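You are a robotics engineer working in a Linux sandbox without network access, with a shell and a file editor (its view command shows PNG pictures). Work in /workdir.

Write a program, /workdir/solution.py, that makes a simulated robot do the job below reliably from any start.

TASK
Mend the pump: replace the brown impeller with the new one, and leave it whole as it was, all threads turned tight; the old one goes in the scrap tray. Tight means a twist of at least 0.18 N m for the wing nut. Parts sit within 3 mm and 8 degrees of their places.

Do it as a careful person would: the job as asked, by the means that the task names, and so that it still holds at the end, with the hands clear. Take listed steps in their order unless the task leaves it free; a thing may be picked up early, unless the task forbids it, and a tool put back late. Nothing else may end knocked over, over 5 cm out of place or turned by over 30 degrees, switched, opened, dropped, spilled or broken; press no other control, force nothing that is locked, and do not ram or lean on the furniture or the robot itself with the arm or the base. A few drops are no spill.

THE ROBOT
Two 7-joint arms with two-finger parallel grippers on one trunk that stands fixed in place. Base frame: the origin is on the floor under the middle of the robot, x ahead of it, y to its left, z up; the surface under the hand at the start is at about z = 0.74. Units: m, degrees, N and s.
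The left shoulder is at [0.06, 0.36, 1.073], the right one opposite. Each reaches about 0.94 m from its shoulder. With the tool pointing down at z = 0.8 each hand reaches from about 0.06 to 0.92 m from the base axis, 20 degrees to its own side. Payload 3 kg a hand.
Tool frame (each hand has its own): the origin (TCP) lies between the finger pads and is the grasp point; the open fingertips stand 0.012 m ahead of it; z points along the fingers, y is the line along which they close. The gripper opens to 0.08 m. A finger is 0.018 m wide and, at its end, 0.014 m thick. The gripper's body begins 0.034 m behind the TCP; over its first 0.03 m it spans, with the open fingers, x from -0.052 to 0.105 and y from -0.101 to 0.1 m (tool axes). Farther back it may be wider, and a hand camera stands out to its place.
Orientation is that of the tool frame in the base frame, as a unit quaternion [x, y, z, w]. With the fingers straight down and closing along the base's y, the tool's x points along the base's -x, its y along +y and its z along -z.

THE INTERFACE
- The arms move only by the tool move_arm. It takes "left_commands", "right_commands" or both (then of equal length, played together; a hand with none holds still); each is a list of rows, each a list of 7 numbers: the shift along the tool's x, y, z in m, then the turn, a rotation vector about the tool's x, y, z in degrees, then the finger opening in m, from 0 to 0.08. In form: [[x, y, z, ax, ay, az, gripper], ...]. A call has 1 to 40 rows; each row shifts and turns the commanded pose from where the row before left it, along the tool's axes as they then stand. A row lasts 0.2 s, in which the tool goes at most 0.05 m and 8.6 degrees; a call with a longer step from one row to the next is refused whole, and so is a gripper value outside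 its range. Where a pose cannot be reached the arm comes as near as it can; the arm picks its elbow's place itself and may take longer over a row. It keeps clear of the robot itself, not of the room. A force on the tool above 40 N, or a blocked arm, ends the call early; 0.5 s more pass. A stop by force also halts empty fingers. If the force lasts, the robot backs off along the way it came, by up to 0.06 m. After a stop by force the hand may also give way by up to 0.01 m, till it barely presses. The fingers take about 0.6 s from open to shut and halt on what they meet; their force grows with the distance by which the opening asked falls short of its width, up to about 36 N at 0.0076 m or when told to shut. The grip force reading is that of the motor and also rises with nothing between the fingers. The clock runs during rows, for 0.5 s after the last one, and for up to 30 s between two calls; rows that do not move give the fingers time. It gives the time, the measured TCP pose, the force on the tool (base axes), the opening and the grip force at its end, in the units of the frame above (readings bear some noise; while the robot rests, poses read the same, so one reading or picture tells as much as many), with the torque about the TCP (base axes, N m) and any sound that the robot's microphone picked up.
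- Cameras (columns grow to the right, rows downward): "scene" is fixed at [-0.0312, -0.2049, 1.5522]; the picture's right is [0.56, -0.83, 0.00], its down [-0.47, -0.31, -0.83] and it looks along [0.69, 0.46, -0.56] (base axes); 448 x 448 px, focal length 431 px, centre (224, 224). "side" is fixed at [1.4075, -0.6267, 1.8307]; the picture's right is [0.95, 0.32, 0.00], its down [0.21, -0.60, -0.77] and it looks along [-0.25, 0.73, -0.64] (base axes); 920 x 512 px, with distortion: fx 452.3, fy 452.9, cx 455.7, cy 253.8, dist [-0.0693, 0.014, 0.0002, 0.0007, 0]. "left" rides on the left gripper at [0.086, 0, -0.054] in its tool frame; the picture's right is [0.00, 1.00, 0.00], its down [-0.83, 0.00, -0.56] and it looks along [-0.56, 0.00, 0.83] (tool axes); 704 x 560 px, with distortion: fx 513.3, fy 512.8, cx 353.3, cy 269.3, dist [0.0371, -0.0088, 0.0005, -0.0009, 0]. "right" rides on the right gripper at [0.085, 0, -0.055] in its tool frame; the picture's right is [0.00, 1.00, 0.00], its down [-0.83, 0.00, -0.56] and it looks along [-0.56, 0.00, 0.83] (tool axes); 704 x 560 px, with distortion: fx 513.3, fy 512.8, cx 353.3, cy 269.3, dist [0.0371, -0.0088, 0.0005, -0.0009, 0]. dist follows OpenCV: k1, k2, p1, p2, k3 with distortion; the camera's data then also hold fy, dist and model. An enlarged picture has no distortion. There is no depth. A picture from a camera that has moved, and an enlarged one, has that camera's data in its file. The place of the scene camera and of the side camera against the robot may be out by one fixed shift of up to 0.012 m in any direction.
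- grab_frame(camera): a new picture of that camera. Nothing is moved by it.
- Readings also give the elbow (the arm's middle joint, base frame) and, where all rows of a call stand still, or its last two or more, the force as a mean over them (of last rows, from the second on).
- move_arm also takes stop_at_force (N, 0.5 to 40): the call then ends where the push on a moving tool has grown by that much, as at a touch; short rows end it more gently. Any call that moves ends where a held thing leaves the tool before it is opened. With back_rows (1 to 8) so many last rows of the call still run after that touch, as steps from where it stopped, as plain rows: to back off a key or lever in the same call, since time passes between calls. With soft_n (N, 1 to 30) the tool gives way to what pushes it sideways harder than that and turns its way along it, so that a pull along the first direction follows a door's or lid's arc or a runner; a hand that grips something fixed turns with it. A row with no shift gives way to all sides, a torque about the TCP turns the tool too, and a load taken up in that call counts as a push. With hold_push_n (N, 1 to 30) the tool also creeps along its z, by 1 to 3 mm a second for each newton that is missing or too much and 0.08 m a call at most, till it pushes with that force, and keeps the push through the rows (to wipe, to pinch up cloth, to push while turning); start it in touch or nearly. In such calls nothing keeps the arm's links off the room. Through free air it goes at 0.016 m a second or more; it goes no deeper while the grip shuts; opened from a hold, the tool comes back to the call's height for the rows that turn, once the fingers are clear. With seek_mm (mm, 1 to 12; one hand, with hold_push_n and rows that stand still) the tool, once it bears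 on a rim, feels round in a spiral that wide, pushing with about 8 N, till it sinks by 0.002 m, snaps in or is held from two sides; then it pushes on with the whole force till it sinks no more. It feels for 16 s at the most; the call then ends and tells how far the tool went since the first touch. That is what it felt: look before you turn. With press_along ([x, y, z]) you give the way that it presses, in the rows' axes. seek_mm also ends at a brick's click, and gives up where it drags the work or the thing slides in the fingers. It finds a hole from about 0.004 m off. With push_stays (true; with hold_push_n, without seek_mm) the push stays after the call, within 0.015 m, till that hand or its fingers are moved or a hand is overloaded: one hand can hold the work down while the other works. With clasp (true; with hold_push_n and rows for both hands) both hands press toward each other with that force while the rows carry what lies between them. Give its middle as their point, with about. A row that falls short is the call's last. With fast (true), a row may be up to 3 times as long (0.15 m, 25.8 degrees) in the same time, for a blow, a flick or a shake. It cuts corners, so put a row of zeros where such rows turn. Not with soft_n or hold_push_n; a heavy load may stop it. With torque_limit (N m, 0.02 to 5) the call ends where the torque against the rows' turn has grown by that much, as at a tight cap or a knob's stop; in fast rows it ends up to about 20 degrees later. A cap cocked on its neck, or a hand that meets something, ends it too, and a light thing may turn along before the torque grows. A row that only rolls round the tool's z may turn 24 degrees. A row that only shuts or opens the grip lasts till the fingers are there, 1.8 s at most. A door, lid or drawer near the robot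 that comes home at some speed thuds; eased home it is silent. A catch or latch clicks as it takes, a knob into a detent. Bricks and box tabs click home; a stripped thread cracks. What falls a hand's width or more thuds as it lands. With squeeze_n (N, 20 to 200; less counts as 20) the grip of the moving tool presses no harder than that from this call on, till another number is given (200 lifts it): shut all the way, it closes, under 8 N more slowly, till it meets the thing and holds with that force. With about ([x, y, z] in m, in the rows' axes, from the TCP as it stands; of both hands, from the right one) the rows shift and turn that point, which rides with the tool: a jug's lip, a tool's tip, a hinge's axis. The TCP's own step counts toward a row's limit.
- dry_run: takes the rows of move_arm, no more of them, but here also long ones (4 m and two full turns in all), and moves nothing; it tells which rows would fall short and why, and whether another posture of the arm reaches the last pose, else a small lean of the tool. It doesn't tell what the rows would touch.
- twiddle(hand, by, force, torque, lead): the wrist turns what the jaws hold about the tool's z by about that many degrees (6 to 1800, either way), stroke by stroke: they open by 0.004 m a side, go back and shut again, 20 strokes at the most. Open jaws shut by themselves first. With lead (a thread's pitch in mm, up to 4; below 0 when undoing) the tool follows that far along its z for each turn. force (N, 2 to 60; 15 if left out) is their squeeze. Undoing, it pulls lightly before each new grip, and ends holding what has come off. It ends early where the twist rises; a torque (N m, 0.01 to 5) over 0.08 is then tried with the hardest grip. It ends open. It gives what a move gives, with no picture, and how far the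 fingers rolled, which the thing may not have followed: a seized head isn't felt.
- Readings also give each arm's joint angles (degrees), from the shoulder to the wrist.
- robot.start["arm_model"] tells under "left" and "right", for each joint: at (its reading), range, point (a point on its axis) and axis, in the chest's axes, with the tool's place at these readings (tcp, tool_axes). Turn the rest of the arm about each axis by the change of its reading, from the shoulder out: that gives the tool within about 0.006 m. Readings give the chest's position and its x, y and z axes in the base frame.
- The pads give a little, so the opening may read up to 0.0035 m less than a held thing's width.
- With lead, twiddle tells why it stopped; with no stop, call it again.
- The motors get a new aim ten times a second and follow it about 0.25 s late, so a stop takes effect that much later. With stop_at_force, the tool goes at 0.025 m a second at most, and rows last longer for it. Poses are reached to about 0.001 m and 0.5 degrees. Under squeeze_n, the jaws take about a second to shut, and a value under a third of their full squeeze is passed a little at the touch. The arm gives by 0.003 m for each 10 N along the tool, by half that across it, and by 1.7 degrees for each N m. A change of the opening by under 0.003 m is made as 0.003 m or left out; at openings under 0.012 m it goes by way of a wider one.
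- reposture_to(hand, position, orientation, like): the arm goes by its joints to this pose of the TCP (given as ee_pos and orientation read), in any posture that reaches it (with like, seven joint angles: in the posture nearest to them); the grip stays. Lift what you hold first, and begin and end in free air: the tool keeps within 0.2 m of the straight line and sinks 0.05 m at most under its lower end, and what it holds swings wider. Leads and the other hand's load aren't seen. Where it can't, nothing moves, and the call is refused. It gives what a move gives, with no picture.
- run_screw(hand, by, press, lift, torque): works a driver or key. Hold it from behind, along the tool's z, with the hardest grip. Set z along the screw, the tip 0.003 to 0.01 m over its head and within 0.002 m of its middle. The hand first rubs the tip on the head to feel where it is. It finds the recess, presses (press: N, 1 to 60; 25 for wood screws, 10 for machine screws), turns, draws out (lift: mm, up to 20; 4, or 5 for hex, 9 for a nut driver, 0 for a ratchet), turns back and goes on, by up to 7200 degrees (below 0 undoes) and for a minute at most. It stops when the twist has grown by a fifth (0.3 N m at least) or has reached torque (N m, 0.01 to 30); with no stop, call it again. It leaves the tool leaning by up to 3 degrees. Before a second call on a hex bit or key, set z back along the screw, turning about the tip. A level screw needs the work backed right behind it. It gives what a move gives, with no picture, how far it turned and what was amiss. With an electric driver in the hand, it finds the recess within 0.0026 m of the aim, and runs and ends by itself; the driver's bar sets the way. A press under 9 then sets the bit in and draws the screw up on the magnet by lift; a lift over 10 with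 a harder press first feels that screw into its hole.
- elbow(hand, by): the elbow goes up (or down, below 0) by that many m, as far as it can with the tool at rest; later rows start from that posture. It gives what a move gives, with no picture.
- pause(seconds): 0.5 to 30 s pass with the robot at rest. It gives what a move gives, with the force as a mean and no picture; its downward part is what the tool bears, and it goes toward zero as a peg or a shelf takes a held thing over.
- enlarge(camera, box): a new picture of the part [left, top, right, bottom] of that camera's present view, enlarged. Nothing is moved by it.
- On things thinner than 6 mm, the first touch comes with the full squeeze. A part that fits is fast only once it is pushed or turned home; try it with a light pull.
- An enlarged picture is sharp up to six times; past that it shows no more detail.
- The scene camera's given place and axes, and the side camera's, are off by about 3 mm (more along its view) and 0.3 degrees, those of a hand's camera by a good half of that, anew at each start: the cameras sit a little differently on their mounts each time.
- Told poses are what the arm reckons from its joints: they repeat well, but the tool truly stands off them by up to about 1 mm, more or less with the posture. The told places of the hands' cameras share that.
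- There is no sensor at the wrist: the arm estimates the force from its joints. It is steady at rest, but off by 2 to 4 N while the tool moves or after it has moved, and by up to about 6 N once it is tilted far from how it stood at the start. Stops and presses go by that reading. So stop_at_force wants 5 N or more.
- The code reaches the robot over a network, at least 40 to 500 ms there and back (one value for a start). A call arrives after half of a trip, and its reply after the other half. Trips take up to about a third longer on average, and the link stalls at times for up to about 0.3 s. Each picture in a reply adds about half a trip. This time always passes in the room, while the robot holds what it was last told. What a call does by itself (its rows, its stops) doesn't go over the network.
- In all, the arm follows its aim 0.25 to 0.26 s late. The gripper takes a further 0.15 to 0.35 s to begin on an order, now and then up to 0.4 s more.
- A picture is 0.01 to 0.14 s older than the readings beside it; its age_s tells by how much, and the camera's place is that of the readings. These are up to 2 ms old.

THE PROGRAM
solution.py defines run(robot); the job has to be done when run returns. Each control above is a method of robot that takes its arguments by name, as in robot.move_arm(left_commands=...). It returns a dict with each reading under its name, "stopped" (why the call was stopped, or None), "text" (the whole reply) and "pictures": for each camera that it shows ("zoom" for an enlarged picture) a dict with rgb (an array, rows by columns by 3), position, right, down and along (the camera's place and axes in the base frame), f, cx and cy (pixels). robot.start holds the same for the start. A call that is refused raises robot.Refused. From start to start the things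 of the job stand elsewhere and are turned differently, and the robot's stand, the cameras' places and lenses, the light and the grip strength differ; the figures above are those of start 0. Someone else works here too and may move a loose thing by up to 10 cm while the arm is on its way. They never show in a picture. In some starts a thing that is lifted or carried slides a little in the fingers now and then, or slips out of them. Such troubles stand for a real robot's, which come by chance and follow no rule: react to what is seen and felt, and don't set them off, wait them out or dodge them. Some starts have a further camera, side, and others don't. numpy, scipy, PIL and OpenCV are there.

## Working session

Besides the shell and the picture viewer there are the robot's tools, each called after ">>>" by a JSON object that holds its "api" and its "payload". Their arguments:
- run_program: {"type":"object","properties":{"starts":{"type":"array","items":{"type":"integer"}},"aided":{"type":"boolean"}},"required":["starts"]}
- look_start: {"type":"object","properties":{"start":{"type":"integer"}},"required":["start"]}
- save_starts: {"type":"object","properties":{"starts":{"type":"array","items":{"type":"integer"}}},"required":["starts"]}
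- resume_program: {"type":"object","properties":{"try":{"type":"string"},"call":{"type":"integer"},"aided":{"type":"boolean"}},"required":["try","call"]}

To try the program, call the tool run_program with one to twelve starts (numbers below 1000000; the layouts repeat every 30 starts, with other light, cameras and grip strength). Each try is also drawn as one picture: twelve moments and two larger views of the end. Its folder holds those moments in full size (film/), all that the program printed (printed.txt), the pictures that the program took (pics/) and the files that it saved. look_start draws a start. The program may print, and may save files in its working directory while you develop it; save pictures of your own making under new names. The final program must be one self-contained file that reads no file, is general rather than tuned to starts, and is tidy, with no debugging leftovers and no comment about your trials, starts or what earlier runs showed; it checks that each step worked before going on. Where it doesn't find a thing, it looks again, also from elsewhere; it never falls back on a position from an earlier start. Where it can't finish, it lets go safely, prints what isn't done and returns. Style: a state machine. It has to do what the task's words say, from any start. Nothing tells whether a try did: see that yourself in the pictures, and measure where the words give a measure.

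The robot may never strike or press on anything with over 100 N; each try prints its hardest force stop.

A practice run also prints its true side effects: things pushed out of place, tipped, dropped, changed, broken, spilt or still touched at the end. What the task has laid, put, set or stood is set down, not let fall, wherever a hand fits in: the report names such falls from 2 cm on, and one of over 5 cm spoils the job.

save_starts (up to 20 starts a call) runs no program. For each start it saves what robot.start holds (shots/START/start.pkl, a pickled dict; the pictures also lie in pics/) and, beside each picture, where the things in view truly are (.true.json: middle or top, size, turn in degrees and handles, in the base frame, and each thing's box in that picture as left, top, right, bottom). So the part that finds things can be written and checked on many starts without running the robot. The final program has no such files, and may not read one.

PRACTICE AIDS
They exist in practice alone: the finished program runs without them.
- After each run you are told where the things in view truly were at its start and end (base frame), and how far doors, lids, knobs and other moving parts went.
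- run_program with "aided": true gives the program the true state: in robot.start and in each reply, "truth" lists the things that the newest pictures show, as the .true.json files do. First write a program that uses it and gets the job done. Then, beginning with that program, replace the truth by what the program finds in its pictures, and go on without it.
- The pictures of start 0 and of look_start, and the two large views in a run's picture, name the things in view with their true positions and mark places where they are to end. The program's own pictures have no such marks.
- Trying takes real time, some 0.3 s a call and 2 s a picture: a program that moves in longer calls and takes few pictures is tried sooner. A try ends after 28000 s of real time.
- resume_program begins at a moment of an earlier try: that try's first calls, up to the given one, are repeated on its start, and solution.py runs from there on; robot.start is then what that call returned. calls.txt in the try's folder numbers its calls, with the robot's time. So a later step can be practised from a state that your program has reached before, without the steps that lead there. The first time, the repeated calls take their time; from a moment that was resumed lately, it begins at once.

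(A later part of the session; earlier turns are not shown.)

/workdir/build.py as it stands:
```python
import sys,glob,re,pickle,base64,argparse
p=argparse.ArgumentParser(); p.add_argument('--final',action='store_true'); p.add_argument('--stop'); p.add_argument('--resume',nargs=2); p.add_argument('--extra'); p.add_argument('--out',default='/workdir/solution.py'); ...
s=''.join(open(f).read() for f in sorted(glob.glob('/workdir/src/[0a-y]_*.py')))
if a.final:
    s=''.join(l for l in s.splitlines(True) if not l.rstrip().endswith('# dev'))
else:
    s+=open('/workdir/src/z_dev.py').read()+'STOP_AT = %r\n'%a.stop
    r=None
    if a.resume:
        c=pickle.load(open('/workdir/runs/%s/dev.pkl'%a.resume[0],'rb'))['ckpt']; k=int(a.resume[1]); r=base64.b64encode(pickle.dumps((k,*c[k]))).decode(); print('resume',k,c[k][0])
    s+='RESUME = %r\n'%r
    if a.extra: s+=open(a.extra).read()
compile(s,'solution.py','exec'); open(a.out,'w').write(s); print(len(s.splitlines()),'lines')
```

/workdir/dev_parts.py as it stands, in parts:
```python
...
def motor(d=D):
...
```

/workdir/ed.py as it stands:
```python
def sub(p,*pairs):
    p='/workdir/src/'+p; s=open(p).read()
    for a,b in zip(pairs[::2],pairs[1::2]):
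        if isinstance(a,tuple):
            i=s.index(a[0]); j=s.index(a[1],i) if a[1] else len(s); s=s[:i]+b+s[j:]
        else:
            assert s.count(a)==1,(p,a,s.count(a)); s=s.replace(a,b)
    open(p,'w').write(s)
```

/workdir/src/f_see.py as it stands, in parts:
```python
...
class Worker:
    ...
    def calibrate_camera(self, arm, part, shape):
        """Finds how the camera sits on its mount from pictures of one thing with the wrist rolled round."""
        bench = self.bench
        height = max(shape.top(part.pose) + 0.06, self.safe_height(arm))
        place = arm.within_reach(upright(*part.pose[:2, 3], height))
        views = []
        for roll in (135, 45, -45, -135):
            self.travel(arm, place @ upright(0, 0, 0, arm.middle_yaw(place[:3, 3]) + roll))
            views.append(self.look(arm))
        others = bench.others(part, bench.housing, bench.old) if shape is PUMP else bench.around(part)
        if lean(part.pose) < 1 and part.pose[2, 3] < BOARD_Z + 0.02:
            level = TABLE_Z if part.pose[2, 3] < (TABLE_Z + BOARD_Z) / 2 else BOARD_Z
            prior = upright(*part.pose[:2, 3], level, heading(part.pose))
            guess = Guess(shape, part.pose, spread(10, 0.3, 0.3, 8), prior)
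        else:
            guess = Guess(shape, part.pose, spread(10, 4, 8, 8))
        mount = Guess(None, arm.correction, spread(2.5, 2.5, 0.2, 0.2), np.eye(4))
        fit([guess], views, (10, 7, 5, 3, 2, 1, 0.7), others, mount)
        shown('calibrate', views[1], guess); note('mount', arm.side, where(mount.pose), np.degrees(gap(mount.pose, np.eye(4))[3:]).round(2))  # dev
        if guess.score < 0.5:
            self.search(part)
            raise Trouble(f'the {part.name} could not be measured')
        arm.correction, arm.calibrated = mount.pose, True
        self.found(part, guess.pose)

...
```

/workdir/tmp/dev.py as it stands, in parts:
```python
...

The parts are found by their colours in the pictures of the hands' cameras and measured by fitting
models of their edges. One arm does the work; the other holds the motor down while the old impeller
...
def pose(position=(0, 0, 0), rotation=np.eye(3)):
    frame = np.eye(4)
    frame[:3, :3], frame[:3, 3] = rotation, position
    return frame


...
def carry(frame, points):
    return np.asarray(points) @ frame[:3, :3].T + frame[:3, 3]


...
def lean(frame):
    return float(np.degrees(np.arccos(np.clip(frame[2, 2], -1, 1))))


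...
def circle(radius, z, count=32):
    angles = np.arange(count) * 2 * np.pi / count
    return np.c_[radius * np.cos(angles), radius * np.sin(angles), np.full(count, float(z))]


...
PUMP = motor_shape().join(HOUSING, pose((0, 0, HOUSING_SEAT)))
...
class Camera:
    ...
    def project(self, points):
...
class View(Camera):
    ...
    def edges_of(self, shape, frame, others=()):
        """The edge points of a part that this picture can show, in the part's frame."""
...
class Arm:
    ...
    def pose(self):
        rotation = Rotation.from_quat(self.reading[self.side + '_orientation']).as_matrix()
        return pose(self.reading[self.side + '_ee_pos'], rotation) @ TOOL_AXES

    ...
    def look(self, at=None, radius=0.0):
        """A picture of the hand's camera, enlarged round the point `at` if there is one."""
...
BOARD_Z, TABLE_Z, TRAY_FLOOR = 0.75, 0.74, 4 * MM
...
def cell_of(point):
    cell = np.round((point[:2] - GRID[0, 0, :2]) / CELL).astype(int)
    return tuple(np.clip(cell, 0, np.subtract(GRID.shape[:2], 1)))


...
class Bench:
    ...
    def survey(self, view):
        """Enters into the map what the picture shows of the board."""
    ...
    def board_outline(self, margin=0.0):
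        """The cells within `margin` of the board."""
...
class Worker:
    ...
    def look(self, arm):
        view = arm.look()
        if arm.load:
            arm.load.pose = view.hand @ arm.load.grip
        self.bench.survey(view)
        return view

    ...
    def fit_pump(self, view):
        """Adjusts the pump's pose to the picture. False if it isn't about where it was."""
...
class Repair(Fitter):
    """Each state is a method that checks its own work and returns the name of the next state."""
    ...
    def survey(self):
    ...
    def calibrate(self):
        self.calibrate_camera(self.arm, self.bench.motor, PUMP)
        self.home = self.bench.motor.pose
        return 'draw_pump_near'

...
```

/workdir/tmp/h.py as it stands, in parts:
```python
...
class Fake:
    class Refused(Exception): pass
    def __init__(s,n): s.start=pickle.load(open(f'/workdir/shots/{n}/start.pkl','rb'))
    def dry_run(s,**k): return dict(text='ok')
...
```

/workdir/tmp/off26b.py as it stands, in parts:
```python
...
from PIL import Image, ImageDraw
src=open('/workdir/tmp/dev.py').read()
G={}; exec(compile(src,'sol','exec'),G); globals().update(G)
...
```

```bash
cd /workdir && python3 build.py --out tmp/dev.py && cat > tmp/replay.py <<'E'
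import sys, json, pickle, glob
exec(open('/workdir/tmp/dev.py').read())
class R:
    Refused = RuntimeError
    def __init__(s, n): s.start = pickle.load(open(f'/workdir/shots/{n}/start.pkl', 'rb'))
    def grab_frame(s, camera): return {'pictures': {camera: s.pic}}
def load(run, n):
    f = glob.glob(f'/workdir/runs/{run}/pics/{n:03d}_*.png')[0]
    d = json.load(open(f[:-4] + '.json')); d['rgb'] = cv2.imread(f)[:, :, ::-1].copy(); return d
def view_of(job, run, n, width):
    arm = job.arm; arm.robot.pic = load(run, n); arm.reading = dict(arm.reading, **{arm.side + '_width': width})
    return job.look(arm)
def draw(view, items):
    im = view.rgb.copy()
    for sh, fr in items:
        p = view.edges_of(sh, fr)[0]
        for q in view.project(carry(fr, p)): cv2.circle(im, (int(q[0] * 16), int(q[1] * 16)), 16, (255, 0, 0), -1, cv2.LINE_AA, 4)
    return im[:, :, ::-1]
E
cat > tmp/r100.py <<'E'
exec(open('/workdir/tmp/replay.py').read())
ims=[]
for run in ('050_start100','051_start100'):
    job = Repair(R(100)); b = job.bench
    job.search_views = lambda near: ((job.arm, view_of(job, run, n, 0.08)) for n in (4, 6))
    job.survey()
    job.travel = lambda *a: None
    seq = iter((9, 11, 13, 16)); look = job.look
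    def nxt(arm):
        arm.robot.pic = load(run, next(seq)); return look(arm)
    job.look = nxt; job.calibrate(); job.look = look
    for n in (20, 23):
        v = view_of(job, run, n, 0.011); job.fit_pump(v); ims.append(draw(v, [(PUMP, b.motor.pose)]))
cv2.imwrite('/workdir/tmp/m.png', np.vstack([np.hstack(ims[:2]), np.hstack(ims[2:])]))
E
python3 tmp/r100.py
```

```text
2398 lines
    0 #0 spot motor (720.4 206.4 749.9) y-109.5 t0.2 s0.62 o0.83 n394 v1
    0 #0 spot scrap tray (775.9 -143.0 750.7) y92.4 t0.1 s0.72 o0.40 n60 v1
    0 #0 spot new impeller (720.6 5.1 749.5) y10.1 t0.5 s0.63 o0.80 n123 v1
    0 #0 spot motor (726.5 207.3 744.3) y-109.6 t0.3 s0.62 o0.81 n432 v2
    0 #0 spot scrap tray (777.3 -140.4 748.7) y91.7 t0.1 s0.56 o0.85 n68 v2
    0 #0 spot new impeller (720.2 4.4 750.0) y10.7 t0.3 s0.67 o0.79 n121 v2
    0 #0 calibrate (721.1 207.2 740.1) y-109.4 t0.1 s0.71 o0.00 n1477 v6
    0 #0 mount left (0.6 -5.8 4.6) y0.0 t0.2 [0.21 0.01 0.01]
    0 #0 pump (721.7 209.2 743.1) y-109.8 t0.4 s0.51 o0.00 n198 v7
    0 #0 pump (723.1 214.5 748.2) y-111.4 t0.2 s0.51 o0.00 n109 v8
    0 #0 spot motor (720.4 206.4 749.9) y-109.5 t0.2 s0.62 o0.83 n397 v9
    0 #0 spot scrap tray (775.9 -142.8 750.7) y2.9 t0.1 s0.67 o0.40 n56 v9
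    0 #0 spot new impeller (720.5 5.2 749.6) y10.6 t0.3 s0.65 o0.83 n128 v9
    0 #0 spot motor (725.6 206.6 745.2) y-109.8 t0.3 s0.61 o0.80 n424 v10
    0 #0 spot scrap tray (778.0 -140.7 748.2) y1.7 t0.1 s0.55 o0.85 n66 v10
    0 #0 spot new impeller (720.3 4.4 749.9) y11.4 t0.3 s0.69 o0.78 n124 v10
    0 #0 calibrate (721.1 207.2 750.0) y-109.5 t0.1 s0.69 o0.00 n1479 v14
    0 #0 mount left (0.5 -0.1 -3.7) y0.0 t0.2 [0.21 0.   0.03]
    0 #0 pump (721.5 207.4 750.2) y-109.4 t0.0 s0.78 o0.00 n317 v15
    0 #0 pump (721.3 207.2 750.2) y-109.4 t0.1 s0.81 o0.00 n210 v16
```

```bash
cd /workdir && cat src/e_bench.py; grep -n "TABLE_Z" src/*.py
```

```text
# ---------------------------------------------------------------- what lies on the bench

BOARD_Z, TABLE_Z, TRAY_FLOOR = 0.75, 0.74, 4 * MM
CELL = 0.005
GRID = np.dstack(np.meshgrid(np.arange(0.3, 1.0, CELL), np.arange(-0.6, 0.8, CELL), BOARD_Z, indexing='ij'))

# The gripper's body, its counterweight, its camera and the wrist: least and greatest x, half width, underside.
HAND_BLOCKS = [(-0.025, 0.025, 0.101, 0.034), (0, 0.053, 0.018, 0.04), (-0.106, 0, 0.018, 0.044),
               (-0.08, 0.08, 0.085, 0.105)]

LYING = 55             # degrees of lean from which a part counts as fallen over
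APPROACH = 0.09        # how far a leaning hand comes down its fingers' line


@dataclass(eq=False)
class Part:
    """A loose thing: its looks, how it is gripped, and where it is."""

    name: str
    shape: Shape
    colour: str
    period: float                # degrees after which it looks the same
    grip_height: float = 0.0     # where on its axis the fingers take it when it stands
    grip_yaws: tuple = ()
    opening: float = 0.0
    width: float = 0.0
    side_height: float = 0.0     # where on its axis they take it when it lies
    side_width: float = 0.0
    attitudes: tuple = ()        # how it may rest other than upright
    place: str = 'lost'          # 'pump', 'bench', 'hand', 'tray' or 'lost'
    pose: np.ndarray = None
    grip: np.ndarray = None      # its pose in the hand

    def fits_jaws(self, width):
        return 0.45 * self.width < width < self.width + 0.004

    @property
    def middle(self):
        return carry(self.pose, self.shape.middle)

    @property
    def is_small(self):
        return self.shape.radius < 0.03

    @property
    def doubt(self):
        """The standard deviations of its pose when it is looked at again."""
        return spread(5, 0.8, 0.7, 10) if lean(self.pose) < 1 else spread(5, 4, 8, 10)

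    def turned(self, frame, step):
        """The pose at all yaws that look different."""
        return [frame @ upright(0, 0, 0, yaw) for yaw in np.arange(0, self.period, step)]


def resting(shape, tilt, spin, level=0.0):
    """The pose of a shape that is spun about its axis, tilted, and laid down with its middle over the origin."""
    frame = pitched(tilt) @ upright(0, 0, 0, spin)
    x, y, _ = carry(frame, shape.middle)
    return pose((-x, -y, level - shape.bottom(frame))) @ frame


def cell_of(point):
    cell = np.round((point[:2] - GRID[0, 0, :2]) / CELL).astype(int)
    return tuple(np.clip(cell, 0, np.subtract(GRID.shape[:2], 1)))


def make_nut(number):
    fallen = [resting(NUT, *angles) for angles in ((97, 75), (97, 105), (130, 75), (49, 0), (74, 0))]
    return Part(f'wing nut {number}', NUT, 'brass', 180, grip_height=25 * MM, grip_yaws=(0, 180), opening=0.014,
                width=0.0026, side_height=16.5 * MM, side_width=0.0275, attitudes=tuple(fallen))


def make_impeller(name, colour):
    over_the_edge = [resting(IMPELLER, 20, spin, TABLE_Z - BOARD_Z) for spin in (0, 22, 45, 68)]
    on_its_side = [resting(IMPELLER, tilt, 45) for tilt in (90, 123)]
    yaws = [between + quarter for between in (45, 15, 75) for quarter in (0, 90, 180, 270)]
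    return Part(name, IMPELLER, colour, 90, grip_height=26.5 * MM, grip_yaws=tuple(yaws), opening=0.034,
                width=0.015, side_height=22 * MM, side_width=0.015,
                attitudes=(*over_the_edge, *on_its_side))


def make_housing():
    propped_up = product((20, 40, 60), range(0, 360, 20))
    fallen = ((0, 0), (115, -151), (115, -29), (131, 34), (131, -90), (131, 137), (143, 80), (90, 90), (180, 0))
    return Part('housing', HOUSING, 'pale', 360, grip_height=54 * MM, grip_yaws=(90, 210, 330, 30, 150, 270),
                opening=0.048, width=0.028,
                attitudes=tuple(resting(HOUSING, *angles) for angles in (*propped_up, *fallen)))


class Bench:
    """The parts, and a map of where the board was last seen bare."""

    def __init__(self):
        self.motor = Part('motor', MOTOR, 'pale', 360)
        self.tray = Part('scrap tray', TRAY, 'red', 90)
        self.housing = make_housing()
        self.nuts = [make_nut(number) for number in (1, 2, 3)]
        self.old, self.new = make_impeller('brown impeller', 'brown'), make_impeller('new impeller', 'pale')
        self.parts = [self.motor, self.tray, self.housing, self.old, self.new, *self.nuts]
        for part in (self.housing, self.old, *self.nuts):
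            part.place = 'pump'
        self.bare = np.zeros(GRID.shape[:2], bool)
        self.board = np.zeros(GRID.shape[:2], bool)

    def seat(self, part):
        """The pose in which the part belongs on the motor."""
        if part in self.nuts:
            return self.motor.pose @ pose(STUDS[self.nuts.index(part)] + (0, 0, NUT_SEAT))
        return self.motor.pose @ pose((0, 0, HOUSING_SEAT if part is self.housing else IMPELLER_SEAT))

    def seated(self):
        return [part for part in self.parts if part.place == 'pump']

    def put_motor(self, frame):
        """Moves the motor in the mind's eye, with all that sits on it."""
        before, self.motor.pose = self.motor.pose, frame
        for part in self.seated():
            part.pose = self.seat(part) if before is None else frame @ inverse(before) @ part.pose

    def place_of(self, part):
        """What the pose of a part that was seen or set down says about its place."""
        if part is self.old:
            inside = carry(inverse(self.tray.pose), part.middle)
            return 'tray' if abs(inside[:2]).max() < 0.04 and inside[2] < 0.025 else 'bench'
        if part is self.housing:
            away = gap(part.pose, self.seat(part))
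            return 'pump' if np.linalg.norm(away[:3]) < 0.003 and np.linalg.norm(away[3:]) < 0.05 else 'bench'
        return 'bench'

    def from_pump(self, part):
        return float(np.linalg.norm((part.middle - self.motor.middle)[:2]))

    def others(self, *but):
        """The known parts as things that hide others."""
        return [(part.shape, part.pose, -0.2 * MM) for part in self.parts
                if part.pose is not None and part.place != 'lost' and part not in but]

    def around(self, part):
        """The things that may hide this part. The tray doesn't hide what lies in it."""
        if part is self.motor:
            return self.others(part, *self.seated())
        return self.others(part, self.tray) if part.is_small else self.others(part)

    def survey(self, view):
        """Enters into the map what the picture shows of the board."""
        green, inside = view.sample(view.colours['green'], GRID)
        clear = inside & ~view.sample(view.covered(self.others(), 6), GRID)[0]
        slant = np.linalg.norm(GRID - view.eye, axis=-1) / (view.eye[2] - BOARD_Z)
        clear &= slant < np.where(green, 2.2, 1.4)    # at a slant, the board's sheen may hide its green
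        self.bare[clear] = green[clear]
        self.board |= cv2.morphologyEx((clear & green).astype(np.uint8), cv2.MORPH_OPEN, np.ones((5, 5))) > 0

    def board_outline(self, margin=0.0):
        """The cells within `margin` of the board."""
        mask = np.zeros(GRID.shape[:2], np.uint8)
        cells = np.argwhere(self.board)[:, ::-1].astype(np.int32)
        if len(cells):
            middle, size, angle = cv2.minAreaRect(cells)
            corners = cv2.boxPoints((middle, tuple(np.maximum(np.add(size, 2 * margin / CELL), 1)), angle))
            cv2.fillConvexPoly(mask, np.round(corners).astype(np.int32), 1)
        return mask > 0

    def back_edge(self):
        return GRID[self.board_outline()][:, 0].max(initial=0.0)

    def evidence(self, view, part):
        """Plus one half where the picture has the part's colour, minus where not, 0 where known things explain it."""
        others = self.around(part)
        alike = [other for other in others if other[0] is NUT] if part.shape is NUT else others
        coloured = view.colours[part.colour]
        explained = np.where(coloured, view.covered(alike, 2), view.covered(others, 0))
        return np.where(explained, 0, coloured - 0.5).astype(np.float32)

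    def seeds(self, view, part, shape, evidence):
        """The places on and by the board where the picture has most of the part's colour."""
        values, inside = view.sample(cv2.blur(np.float32(evidence > 0), (5, 5)), GRID + shape.middle * 0.7)
        values = values * inside
        if not part.is_small:
            values = values * self.board_outline(0.01)
        size = 0.4 * shape.radius / CELL
        blob = cv2.GaussianBlur(values, (0, 0), size) - cv2.GaussianBlur(values, (0, 0), 2.5 * size)
        peaks = (blob >= cv2.dilate(blob, np.ones((2 * int(size) + 3,) * 2))) & (blob > 0.05)
        peaks &= self.board_outline(0.15 if part.is_small else 0.01) & (GRID[..., 0] < self.back_edge() + 0.02)
        return list(GRID[peaks][np.argsort(-blob[peaks])[:4 if part.is_small else 2]])

    def on_flange(self, view, seeds, shape):
        """The places on the pump's flange that look the same as the seeds."""
        if self.motor.pose is None or not seeds:
            return []
        level = BOARD_Z + NUT_SEAT
        places = view.on_level(view.project(seeds + shape.middle * 0.7), level + 0.7 * shape.middle[2])
        return [np.r_[place[:2], level] for place in places
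                if np.linalg.norm(place[:2] - self.motor.pose[:2, 3]) < 0.065]

    def obstacles(self, *but):
        """Points on the known parts, and on the leaflet that leans back behind the board."""
        sideways, height = np.mgrid[-0.6:0.8:0.01, 0:0.27:0.01].reshape(2, -1)
        points = [np.c_[self.back_edge() + 0.02 + 0.7 * height, sideways, TABLE_Z + height]]
        if self.motor not in but:
            points.append(carry(self.motor.pose, MOTOR_BODY.points))
        return np.vstack(points + [carry(frame, shape.points) for shape, frame, _ in self.others(*but)])

    def room(self, part):
        """For each cell, the distance to the nearest other thing or to the end of the bare board."""
        overhang = 0.0 if part.is_small else 0.02
        free = (self.bare | ~self.board_outline(-0.01)) & self.board_outline(overhang)
        for other in self.parts:
            if other.place in ('bench', 'pump') and other is not part:
                cells = (carry(other.pose, other.shape.points)[:, 1::-1] - GRID[0, 0, 1::-1]) / CELL
                hull = cv2.convexHull(np.round(cells).astype(np.int32))
                free &= cv2.fillConvexPoly(np.zeros(free.shape, np.uint8), hull, 1) == 0
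        return cv2.distanceTransform(free.astype(np.uint8), cv2.DIST_L2, 5) * CELL


def clearance(hand, opening, obstacles):
    """The least distance of the hand from the obstacles and the board, as it comes down its fingers' line."""
    x, y, z = carry(inverse(hand), obstacles).T
    fingers = [(-0.012, 0.012, opening / 2 + 0.026, 0.008), (-0.009, 0.009, opening / 2 + 0.015, -0.012)]
    least = np.inf
    for x0, x1, half, bottom in HAND_BLOCKS + fingers:
        gaps = np.maximum([np.maximum(x0 - x, x - x1), abs(y) - half, bottom - z], 0)
        least = min(least, np.linalg.norm(gaps, axis=0).min())
    corners = [(x, y, bottom) for x0, x1, half, bottom in HAND_BLOCKS for x in (x0, x1) for y in (-half, half)]
    return float(min(least, carry(hand, corners)[:, 2].min() - BOARD_Z))


def room_for(arm, hand, opening, obstacles):
    """The clearance of a hand that may lean far, and of its wrist; below zero if the arm doesn't reach."""
    if not arm.reaches(hand, 0.02) or not arm.reaches(hand @ pose((0, 0, APPROACH)), 0.02):
        return -1.0
    wrist = arm.wrist(hand)
    at_wrist = min(np.linalg.norm(obstacles - wrist, axis=1).min(), wrist[2] - BOARD_Z) - WRIST_RADIUS
    return min(clearance(hand, opening, obstacles), at_wrist)
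src/e_bench.py:5:BOARD_Z, TABLE_Z, TRAY_FLOOR = 0.75, 0.74, 4 * MM
src/e_bench.py:76:    over_the_edge = [resting(IMPELLER, 20, spin, TABLE_Z - BOARD_Z) for spin in (0, 22, 45, 68)]
src/e_bench.py:200:        points = [np.c_[self.back_edge() + 0.02 + 0.7 * height, sideways, TABLE_Z + height]]
src/f_see.py:158:                for level in (TABLE_Z, BOARD_Z, BOARD_Z + 0.005, part.shape.bottom(rough.pose)):
src/f_see.py:229:            level = TABLE_Z if part.pose[2, 3] < (TABLE_Z + BOARD_Z) / 2 else BOARD_Z
src/g_job.py:525:                    arm.touch_down(raised(arm.aim, TABLE_Z - arm.aim[2, 3]), 0)
```

```bash
cd /workdir && grep -H -B1 "mount " runs/0[34]*/log.txt | grep -v "^--" | sed 's/runs.//; s/.log.txt//' | cut -c1-130 | tail -150
```

```text
049_start51- 1483 #807 settle [-0.2 -0.1  0.3] [0.2 0.  0.1]
049_start51: 1487 #810 stop left stopped in row 3 (left hand): the torque grew by the amount asked; the commanded pose is now the 
049_start51- 1501 #819 settle [ 0.5 -0.2  0.4] [0.3 0.  0.1]
049_start51: 1505 #822 stop left stopped in row 2 (left hand): the torque grew by the amount asked; the commanded pose is now the 
049_start51- 1519 #831 settle [ 0.2 -0.7 -0.3] [ 0.   0.  -0.3]
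049_start51: 1523 #834 stop left stopped in row 2 (left hand): the torque grew by the amount asked; the commanded pose is now the 
049_start54-   20 #13 calibrate (565.9 141.3 750.0) y-64.3 t0.0 s0.79 o0.00 n1591 v6
049_start54:   20 #13 mount left (0.0 0.7 1.5) y0.1 t0.4 [0.4  0.09 0.05]
049_start54-  746 #447 settle [ 0.1  0.2 -0.2] [ 0.1  0.  -0.1]
049_start54:  751 #450 stop left stopped in row 4 (left hand): the torque grew by the amount asked; the commanded pose is now the 
049_start54-  761 #458 settle [-0.1 -0.   0.2] [ 0.  -0.1 -0.1]
049_start54:  766 #461 stop left stopped in row 3 (left hand): the torque grew by the amount asked; the commanded pose is now the 
049_start54-  778 #470 settle [-0.2  0.5  0.1] [-0.1 -0.1  0. ]
049_start54:  787 #473 stop left stopped in row 18 (left hand): the torque grew by the amount asked; the commanded pose is now the
049_start54-  801 #482 settle [ 0.2 -0.6 -0.4] [ 0.3 -0.2 -0.1]
049_start54:  811 #485 stop left stopped in row 23 (left hand): the torque grew by the amount asked; the commanded pose is now the
049_start54-  823 #494 settle [ 0.1 -0.9 -0.8] [-0.1 -0.2 -0. ]
049_start54:  827 #497 stop left stopped in row 3 (left hand): the torque grew by the amount asked; the commanded pose is now the 
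049_start54-  857 #515 settle [-0.6 -0.8 -0. ] [-0.2 -0.   0.2]
049_start54:  864 #518 stop left stopped in row 17 (left hand): the torque grew by the amount asked; the commanded pose is now the
049_start54-  876 #527 settle [ 0.5 -0.1 -0.2] [ 0.  -0.2  0.2]
049_start54:  881 #530 stop left stopped in row 3 (left hand): the torque grew by the amount asked; the commanded pose is now the 
049_start54-  892 #538 settle [-0.2  0.1 -0. ] [-0.1  0.1  0. ]
049_start54:  896 #541 stop left stopped in row 2 (left hand): the torque grew by the amount asked; the commanded pose is now the 
049_start54- 1076 #648 settle [0.2 0.1 0.3] [-0.1  0.1  0. ]
049_start54: 1085 #651 stop left stopped in row 28 (left hand): the torque grew by the amount asked; the commanded pose is now the
049_start54- 1096 #658 settle [ 0.2 -0.2  0.2] [-0.1 -0.1  0.2]
049_start54: 1100 #661 stop left stopped in row 2 (left hand): the torque grew by the amount asked; the commanded pose is now the 
049_start54- 1110 #668 settle [ 0.2 -0.   0.2] [-0.1 -0.  -0.1]
049_start54: 1114 #671 stop left stopped in row 2 (left hand): the torque grew by the amount asked; the commanded pose is now the 
049_start54- 1312 #786 settle [ 0.2  0.4 -0.3] [0.2 0.1 0.2]
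049_start54: 1317 #789 stop left stopped in row 6 (left hand): the torque grew by the amount asked; the commanded pose is now the 
049_start54- 1329 #798 settle [-0.1  0.3 -0.5] [-0.  -0.2 -0.1]
049_start54: 1333 #801 stop left stopped in row 2 (left hand): the torque grew by the amount asked; the commanded pose is now the 
049_start54- 1344 #809 settle [ 0.2 -0.   0.5] [-0.  -0.2  0.1]
049_start54: 1348 #812 stop left stopped in row 2 (left hand): the torque grew by the amount asked; the commanded pose is now the 
049_start54- 1358 #819 settle [-0.2  0.2 -0.1] [-0.2  0.2  0.3]
049_start54: 1362 #822 stop left stopped in row 2 (left hand): the torque grew by the amount asked; the commanded pose is now the 
049_start54- 1372 #829 settle [0.1 0.  0. ] [ 0.   0.1 -0.2]
049_start54: 1376 #832 stop left stopped in row 2 (left hand): the torque grew by the amount asked; the commanded pose is now the 
049_start55-   22 #13 calibrate (574.8 65.0 750.0) y-70.1 t0.1 s0.69 o0.00 n1391 v6
049_start55:   22 #13 mount left (1.0 4.0 0.9) y-0.1 t0.2 [ 0.22 -0.09 -0.07]
049_start55-  844 #460 settle [ 0.4  0.8 -0.6] [0.2 0.1 0. ]
049_start55:  850 #463 stop left stopped in row 12 (left hand): the torque grew by the amount asked; the commanded pose is now the
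049_start55-  911 #494 settle [ 0.1 -0.4  0.2] [ 0.2 -0.1  0.1]
049_start55:  918 #497 stop left stopped in row 15 (left hand): the torque grew by the amount asked; the commanded pose is now the
049_start55-  950 #518 settle [-0.  -0.1 -0.1] [ 0.   0.  -0.3]
049_start55:  954 #521 stop left stopped in row 2 (left hand): the torque grew by the amount asked; the commanded pose is now the 
049_start55-  965 #528 settle [-0.1  0.1 -0. ] [ 0.2  0.  -0.1]
049_start55:  970 #531 stop left stopped in row 2 (left hand): the torque grew by the amount asked; the commanded pose is now the 
049_start55-  984 #540 settle [ 0.2  0.5 -0.2] [ 0.  -0.2  0.1]
049_start55:  988 #543 stop left stopped in row 2 (left hand): the torque grew by the amount asked; the commanded pose is now the 
049_start55- 1002 #552 settle [ 0.4 -0.   0.1] [-0.1  0.1  0. ]
049_start55: 1006 #555 stop left stopped in row 2 (left hand): the torque grew by the amount asked; the commanded pose is now the 
049_start55- 1019 #564 settle [ 0.1 -0.5 -0.1] [-0.2  0.  -0.3]
049_start55: 1024 #567 stop left stopped in row 2 (left hand): the torque grew by the amount asked; the commanded pose is now the 
049_start55- 1037 #576 settle [ 0.3 -0.6  0.3] [-0.3  0.   0.1]
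049_start55: 1042 #579 stop left stopped in row 2 (left hand): the torque grew by the amount asked; the commanded pose is now the 
049_start55- 1195 #663 settle [-0.4  0.4 -0.7] [0.2 0.1 0.2]
049_start55: 1204 #666 stop left stopped in row 21 (left hand): the torque grew by the amount asked; the commanded pose is now the
049_start55- 1240 #687 settle [-0.6  0.4 -0.3] [ 0.1 -0.2  0.2]
049_start55: 1247 #690 stop left stopped in row 16 (left hand): the torque grew by the amount asked; the commanded pose is now the
049_start55- 1261 #699 settle [-0.3  0.1 -0.2] [-0.  -0.3 -0.1]
049_start55: 1266 #702 stop left stopped in row 4 (left hand): the torque grew by the amount asked; the commanded pose is now the 
049_start55- 1300 #722 settle [0.2 0.6 0.1] [ 0.1 -0.2 -0.1]
049_start55: 1309 #725 stop left stopped in row 26 (left hand): the torque grew by the amount asked; the commanded pose is now the
049_start55- 1325 #734 settle [ 0.1 -0.3 -0.3] [ 0.2 -0.3 -0.3]
049_start55: 1329 #737 stop left stopped in row 2 (left hand): the torque grew by the amount asked; the commanded pose is now the 
049_start55- 1341 #745 settle [-0.2  0.1  0.3] [-0.2  0.2  0.2]
049_start55: 1346 #748 stop left stopped in row 2 (left hand): the torque grew by the amount asked; the commanded pose is now the 
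049_start55- 1359 #757 settle [ 0.7 -0.3 -0. ] [-0.1 -0.3  0.2]
049_start55: 1363 #760 stop left stopped in row 2 (left hand): the torque grew by the amount asked; the commanded pose is now the 
049_start55- 1482 #824 settle [ 0.1  0.2 -0.5] [ 0.1 -0.2  0.2]
049_start55: 1487 #827 stop left stopped in row 3 (left hand): the torque grew by the amount asked; the commanded pose is now the 
049_start55- 1526 #848 settle [-0.3 -0.1  0.4] [-0.   0.1  0.1]
049_start55: 1534 #851 stop left stopped in row 15 (left hand): the torque grew by the amount asked; the commanded pose is now the
049_start55- 1597 #884 settle [-0.1  0.5 -0.4] [-0.   0.1 -0.1]
049_start55: 1603 #887 stop left stopped in row 6 (left hand): the torque grew by the amount asked; the commanded pose is now the 
049_start55- 1616 #895 settle [-0.   0.2  0.4] [0.  0.1 0.1]
049_start55: 1622 #898 stop left stopped in row 8 (left hand): the torque grew by the amount asked; the commanded pose is now the 
049_start55- 1658 #919 settle [ 0.5  0.1 -0.2] [0.2 0.2 0.2]
049_start55: 1663 #922 stop left stopped in row 4 (left hand): the torque grew by the amount asked; the commanded pose is now the 
049_start55- 1676 #931 settle [ 0.6  0.6 -0.9] [0.  0.1 0.2]
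049_start55: 1680 #934 stop left stopped in row 3 (left hand): the torque grew by the amount asked; the commanded pose is now the 
049_start55- 1692 #941 settle [ 0.1 -0.1 -0.1] [0.1 0.1 0.1]
049_start55: 1696 #944 stop left stopped in row 2 (left hand): the torque grew by the amount asked; the commanded pose is now the 
049_start55- 1707 #951 settle [-0.1 -0.1 -0.4] [ 0.1 -0.  -0. ]
049_start55: 1712 #954 stop left stopped in row 2 (left hand): the torque grew by the amount asked; the commanded pose is now the 
049_start55- 1725 #963 settle [-0.7 -0.5 -0.5] [ 0.1 -0.1 -0.1]
049_start55: 1730 #966 stop left stopped in row 2 (left hand): the torque grew by the amount asked; the commanded pose is now the 
049_start56-   22 #13 calibrate (681.2 116.7 750.0) y-57.6 t0.0 s0.74 o0.00 n1496 v6
049_start56:   22 #13 mount left (0.0 -0.0 1.1) y-0.0 t0.2 [ 0.22  0.02 -0.  ]
049_start56-  850 #480 settle [-0.4 -0.3 -0.4] [ 0.  -0.2  0.3]
049_start56:  859 #483 stop left stopped in row 15 (left hand): the torque grew by the amount asked; the commanded pose is now the
049_start56-  891 #502 settle [ 0.  -0.4 -0. ] [ 0.  -0.1 -0.2]
049_start56:  902 #505 stop left stopped in row 29 (left hand): the torque grew by the amount asked; the commanded pose is now the
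049_start56-  916 #514 settle [-0.3  0.1 -0.1] [-0.1 -0.1 -0.1]
049_start56:  923 #517 stop left stopped in row 19 (left hand): the torque grew by the amount asked; the commanded pose is now the
049_start56-  936 #526 settle [ 0.1 -0.   0.9] [-0.1  0.1  0.3]
049_start56:  941 #529 stop left stopped in row 2 (left hand): the torque grew by the amount asked; the commanded pose is now the 
049_start56-  951 #536 settle [-0.1  0.1  0. ] [-0.1 -0.1  0. ]
049_start56:  955 #539 stop left stopped in row 2 (left hand): the torque grew by the amount asked; the commanded pose is now the 
049_start56- 1078 #611 settle [0.2 0.2 0.1] [0. 0. 0.]
049_start56: 1086 #614 stop left stopped in row 13 (left hand): the torque grew by the amount asked; the commanded pose is now the
049_start56- 1141 #641 settle [-0.  -0.  -0.2] [0.2 0.  0.1]
049_start56: 1153 #644 stop left stopped in row 26 (left hand): the torque grew by the amount asked; the commanded pose is now the
049_start56- 1165 #651 settle [0.2 0.2 0.1] [-0.1 -0.   0.1]
049_start56: 1169 #654 stop left stopped in row 2 (left hand): the torque grew by the amount asked; the commanded pose is now the 
049_start56- 1199 #675 settle [-0.3 -0.2 -0.3] [-0.3  0.1  0.1]
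049_start56: 1203 #678 stop left stopped in row 2 (left hand): the torque grew by the amount asked; the commanded pose is now the 
049_start56- 1331 #753 settle [-0.1  0.2  0.5] [ 0.1 -0.1 -0.3]
049_start56: 1336 #756 stop left stopped in row 5 (left hand): the torque grew by the amount asked; the commanded pose is now the 
049_start56- 1396 #787 settle [ 0.3  0.2 -0. ] [ 0.1  0.1 -0.3]
049_start56: 1405 #790 stop left stopped in row 15 (left hand): the torque grew by the amount asked; the commanded pose is now the
049_start56- 1440 #811 settle [ 0.   0.7 -0.1] [-0.1  0.1  0.1]
049_start56: 1445 #814 stop left stopped in row 6 (left hand): the torque grew by the amount asked; the commanded pose is now the 
049_start56- 1471 #832 settle [0.1 0.5 0.5] [ 0.   0.  -0.2]
049_start56: 1475 #835 stop left stopped in row 2 (left hand): the torque grew by the amount asked; the commanded pose is now the 
049_start56- 1486 #842 settle [0.2 0.1 0. ] [-0.  -0.1  0.2]
049_start56: 1490 #845 stop left stopped in row 2 (left hand): the torque grew by the amount asked; the commanded pose is now the 
049_start58-   24 #13 calibrate (733.1 182.6 750.0) y-49.2 t0.2 s0.75 o0.00 n1512 v6
049_start58:   24 #13 mount left (0.4 1.3 -1.5) y-0.0 t0.1 [ 0.08 -0.02 -0.04]
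049_start58-  907 #459 settle [-0.3 -0.6  0.3] [0.2 0.3 0.3]
049_start58:  913 #462 stop left stopped in row 5 (left hand): the torque grew by the amount asked; the commanded pose is now the 
049_start58-  928 #471 settle [-0.1 -0.5 -0.4] [ 0.  -0.1  0. ]
049_start58:  934 #474 stop left stopped in row 13 (left hand): the torque grew by the amount asked; the commanded pose is now the
049_start58-  949 #483 settle [0.3 0.1 0. ] [-0.1  0.1 -0.2]
049_start58:  953 #486 stop left stopped in row 2 (left hand): the torque grew by the amount asked; the commanded pose is now the 
049_start58-  965 #493 settle [-0.1  0.1 -0.3] [0.2 0.  0.2]
049_start58:  969 #496 stop left stopped in row 2 (left hand): the torque grew by the amount asked; the commanded pose is now the 
049_start58- 1112 #569 settle [ 0.6 -0.3  0.3] [-0.1  0.1  0.1]
049_start58: 1118 #572 stop left stopped in row 8 (left hand): the torque grew by the amount asked; the commanded pose is now the 
049_start58- 1132 #581 settle [-0.4 -0.5  0.8] [-0.1  0.2 -0.1]
049_start58: 1137 #584 stop left stopped in row 3 (left hand): the torque grew by the amount asked; the commanded pose is now the 
049_start58- 1152 #593 settle [-0.1 -0.4  0.5] [-0.1 -0.1 -0. ]
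049_start58: 1158 #596 stop left stopped in row 5 (left hand): the torque grew by the amount asked; the commanded pose is now the 
049_start58- 1196 #617 settle [ 0.1  0.9 -0.9] [ 0.1 -0.1  0.2]
049_start58: 1205 #620 stop left stopped in row 26 (left hand): the torque grew by the amount asked; the commanded pose is now the
049_start58- 1221 #629 settle [0.  0.4 0.4] [-0.1 -0.1  0.1]
049_start58: 1225 #632 stop left stopped in row 2 (left hand): the torque grew by the amount asked; the commanded pose is now the 
049_start58- 1258 #651 settle [0.6 0.1 0.1] [ 0.3 -0.   0. ]
049_start58: 1262 #654 stop left stopped in row 2 (left hand): the torque grew by the amount asked; the commanded pose is now the 
049_start58- 1475 #761 settle [-0.7 -0.8  0.3] [ 0.2  0.  -0. ]
049_start58: 1479 #764 stop left stopped in row 3 (left hand): the torque grew by the amount asked; the commanded pose is now the 
049_start58- 1494 #773 settle [0.1 0.4 0.2] [0.2 0.  0.2]
049_start58: 1499 #776 stop left stopped in row 3 (left hand): the torque grew by the amount asked; the commanded pose is now the 
049_start58- 1514 #785 settle [0.5 0.4 0.3] [ 0.1 -0.1 -0.2]
049_start58: 1518 #788 stop left stopped in row 2 (left hand): the torque grew by the amount asked; the commanded pose is now the 
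049_start58- 1533 #797 settle [-0.3 -0.7 -0. ] [-0.1 -0.1 -0.1]
049_start58: 1538 #800 stop left stopped in row 2 (left hand): the torque grew by the amount asked; the commanded pose is now the 
```

```bash
cd /workdir && grep -H -E "#[0-9]+ (calibrate \(|mount (left|right))" runs/0[345]*/log.txt | sed 's/runs.//; s/.log.txt//' | paste - - | awk -F'\t' '{sub(/^[^ ]*: *[0-9]+ #[0-9]+ /,"",$2); print $1, $2}' | sed 's/ o0.00//; s/  */ /g' | cut -c1-140 | awk '!seen[substr($1,5) $4 $5]++' | tail -60
```

```text
039_start1: 22 #13 calibrate (750.3 202.7 750.0) y-102.7 t0.1 s0.79 n1547 v6 mount left (-0.1 1.3 2.9) y-0.0 t0.3 [ 0.26 -0.06 -0.04]
039_start3: 31 #14 calibrate (655.6 18.0 749.9) y-128.5 t0.1 s0.75 n1602 v6 mount right (1.7 -1.3 -6.5) y-0.1 t0.3 [ 0.24 -0.08 -0.06]
039_start6: 21 #13 calibrate (713.9 109.0 750.0) y-71.5 t0.1 s0.78 n1501 v6 mount left (-0.5 1.8 2.6) y0.0 t0.2 [0.2 0.02 0.04]
039_start7: 21 #13 calibrate (616.6 189.7 750.0) y-93.2 t0.1 s0.77 n1586 v6 mount left (0.3 -0.4 2.7) y-0.0 t0.4 [ 0.36 -0.01 -0.02]
039_start7: 538 #305 calibrate (713.9 -88.2 750.0) y71.8 t0.0 s0.86 n627 v74 mount right (0.5 1.5 -0.8) y-0.0 t0.1 [ 0.07 -0.06 -0.01]
039_start8: 22 #13 calibrate (787.0 144.8 750.0) y-115.2 t0.1 s0.75 n1516 v6 mount left (-0.5 1.1 1.7) y-0.0 t0.2 [ 0.16 -0.1 -0.04]
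039_start8: 541 #315 calibrate (639.9 -69.1 749.9) y-124.4 t0.1 s0.77 n555 v77 mount right (-0.2 0.6 -4.1) y0.1 t0.1 [-0.03 0.09 0.07]
039_start9: 25 #13 calibrate (650.5 189.3 750.0) y-81.0 t0.2 s0.71 n1454 v6 mount left (-0.8 0.2 -2.5) y-0.1 t0.3 [ 0.23 -0.17 -0.11]
041_start10: 23 #13 calibrate (721.6 206.6 750.0) y-109.3 t0.1 s0.75 n1541 v6 mount left (-2.1 -0.2 1.5) y0.0 t0.2 [0.21 0.04 0.04]
041_start11: 24 #13 calibrate (617.5 143.6 750.0) y-143.4 t0.0 s0.73 n1476 v6 mount left (-1.3 2.4 0.9) y0.0 t0.4 [ 0.36 -0.04 0.03]
041_start12: 22 #13 calibrate (660.8 133.6 750.0) y-105.8 t0.1 s0.76 n1543 v6 mount left (0.1 -0.1 0.8) y0.0 t0.2 [0.19 0.05 0.04]
041_start13: 22 #13 calibrate (789.6 76.6 750.0) y-67.7 t0.0 s0.68 n1390 v6 mount left (1.3 0.6 1.0) y0.1 t0.1 [ 0.14 -0.01 0.06]
042_start14: 28 #14 calibrate (752.8 235.3 750.0) y-93.8 t0.1 s0.70 n1424 v6 mount left (-0.4 0.5 0.9) y-0.0 t0.2 [ 0.21 -0.1 -0.04]
042_start16: 22 #14 calibrate (707.8 334.7 750.0) y-78.3 t0.1 s0.76 n1495 v6 mount left (0.1 1.4 -1.2) y-0.1 t0.4 [ 0.34 -0.13 -0.07]
042_start17: 23 #13 calibrate (746.1 191.0 750.0) y-111.6 t0.1 s0.71 n1441 v6 mount left (0.5 1.1 -1.4) y-0.1 t0.3 [ 0.28 -0.02 -0.07]
042_start17: 583 #304 calibrate (708.9 -1.2 750.0) y-87.1 t0.1 s0.79 n568 v74 mount right (1.3 -1.5 -3.4) y-0.0 t0.0 [-0.05 0. -0.03]
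042_start18: 25 #14 calibrate (709.0 242.4 750.0) y-117.4 t0.1 s0.75 n1533 v6 mount left (-0.5 -1.3 0.8) y0.1 t0.1 [0.11 0.1 0.1 ]
042_start19: 23 #13 calibrate (730.8 261.7 750.0) y-84.3 t0.0 s0.71 n1458 v6 mount left (0.5 -0.8 -0.4) y0.0 t0.3 [0.28 0.02 0.03]
043_start35: 26 #14 calibrate (740.9 287.5 750.0) y-105.4 t0.1 s0.75 n1520 v6 mount left (0.6 1.2 -0.3) y0.0 t0.2 [0.2 0.09 0.05]
043_start43: 22 #13 calibrate (789.1 75.7 750.0) y-67.8 t0.1 s0.74 n1511 v6 mount left (-0.5 2.3 -0.8) y-0.1 t0.2 [ 0.19 -0.07 -0.08]
043_start45: 28 #14 calibrate (746.0 -89.7 750.0) y-93.9 t0.1 s0.76 n1461 v6 mount right (-0.6 1.5 3.4) y-0.1 t0.3 [ 0.2 -0.16 -0.09]
047_start26: 23 #13 calibrate (682.3 116.7 750.0) y-57.5 t0.2 s0.75 n1530 v6 mount left (-0.6 1.2 -1.5) y-0.0 t0.3 [ 0.27 -0.04 -0.02]
049_start50: 21 #13 calibrate (686.6 101.1 750.0) y-96.4 t0.0 s0.76 n1517 v6 mount left (-0.8 0.9 1.1) y-0.1 t0.3 [ 0.28 -0.11 -0.07]
049_start51: 25 #14 calibrate (580.2 194.3 750.0) y-33.9 t0.1 s0.72 n1476 v6 mount left (0.6 0.9 -0.1) y-0.0 t0.2 [ 0.22 0.04 -0.01]
049_start54: 20 #13 calibrate (565.9 141.3 750.0) y-64.3 t0.0 s0.79 n1591 v6 mount left (0.0 0.7 1.5) y0.1 t0.4 [0.4 0.09 0.05]
049_start55: 22 #13 calibrate (574.8 65.0 750.0) y-70.1 t0.1 s0.69 n1391 v6 mount left (1.0 4.0 0.9) y-0.1 t0.2 [ 0.22 -0.09 -0.07]
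049_start56: 22 #13 calibrate (681.2 116.7 750.0) y-57.6 t0.0 s0.74 n1496 v6 mount left (0.0 -0.0 1.1) y-0.0 t0.2 [ 0.22 0.02 -0. ]
049_start58: 24 #13 calibrate (733.1 182.6 750.0) y-49.2 t0.2 s0.75 n1512 v6 mount left (0.4 1.3 -1.5) y-0.0 t0.1 [ 0.08 -0.02 -0.04]
051_start100: 22 #13 calibrate (721.1 207.2 750.0) y-109.5 t0.1 s0.69 n1479 v6 mount left (0.5 -0.1 -3.7) y0.0 t0.2 [0.21 0. 0.03]
```

```bash
cd /workdir && python3 - <<'E'
from ed import sub
sub('f_see.py', """        if lean(part.pose) < 1 and part.pose[2, 3] < BOARD_Z + 0.02:
            level = TABLE_Z if part.pose[2, 3] < (TABLE_Z + BOARD_Z) / 2 else BOARD_Z
""", """        if part is bench.motor or lean(part.pose) < 1 and part.pose[2, 3] < BOARD_Z + 0.02:
            level = BOARD_Z if bench.board_outline(0.007)[cell_of(part.middle)] else TABLE_Z
""")
E
python3 build.py --out tmp/dev.py && python3 tmp/r100.py | grep -v spot; nproc
```

```text
2398 lines
    0 #0 calibrate (721.1 207.2 749.9) y-109.4 t0.1 s0.70 o0.00 n1513 v6
    0 #0 mount left (0.6 -0.3 -3.5) y0.0 t0.2 [0.2  0.   0.01]
    0 #0 pump (721.2 207.1 749.9) y-109.4 t0.0 s0.80 o0.00 n311 v7
    0 #0 pump (721.3 207.0 750.1) y-109.4 t0.1 s0.83 o0.00 n169 v8
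    0 #0 calibrate (721.1 207.2 750.0) y-109.5 t0.1 s0.69 o0.00 n1479 v14
    0 #0 mount left (0.5 -0.1 -3.7) y0.0 t0.2 [0.21 0.   0.03]
    0 #0 pump (721.5 207.4 750.2) y-109.4 t0.0 s0.78 o0.00 n317 v15
    0 #0 pump (721.3 207.2 750.2) y-109.4 t0.1 s0.81 o0.00 n210 v16
2
```

>>> {"api": "save_starts", "payload": {"starts": [101,102,103,104,105,106,107,108,116]}}

```text
shots/101: start.pkl, pics/000_scene.true.json, pics/000_right.true.json, pics/000_left.true.json, pics/000_side.true.json
shots/102: start.pkl, pics/000_scene.true.json, pics/000_right.true.json, pics/000_left.true.json, pics/000_side.true.json
shots/103: start.pkl, pics/000_scene.true.json, pics/000_right.true.json, pics/000_left.true.json, pics/000_side.true.json
shots/104: start.pkl, pics/000_scene.true.json, pics/000_right.true.json, pics/000_left.true.json, pics/000_side.true.json
shots/105: start.pkl, pics/000_scene.true.json, pics/000_right.true.json, pics/000_left.true.json, pics/000_side.true.json
shots/106: start.pkl, pics/000_scene.true.json, pics/000_right.true.json, pics/000_left.true.json, pics/000_side.true.json
shots/107: start.pkl, pics/000_scene.true.json, pics/000_right.true.json, pics/000_left.true.json, pics/000_side.true.json
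shots/108: start.pkl, pics/000_scene.true.json, pics/000_right.true.json, pics/000_left.true.json, pics/000_side.true.json
shots/116: start.pkl, pics/000_scene.true.json, pics/000_right.true.json, pics/000_left.true.json, pics/000_side.true.json
```

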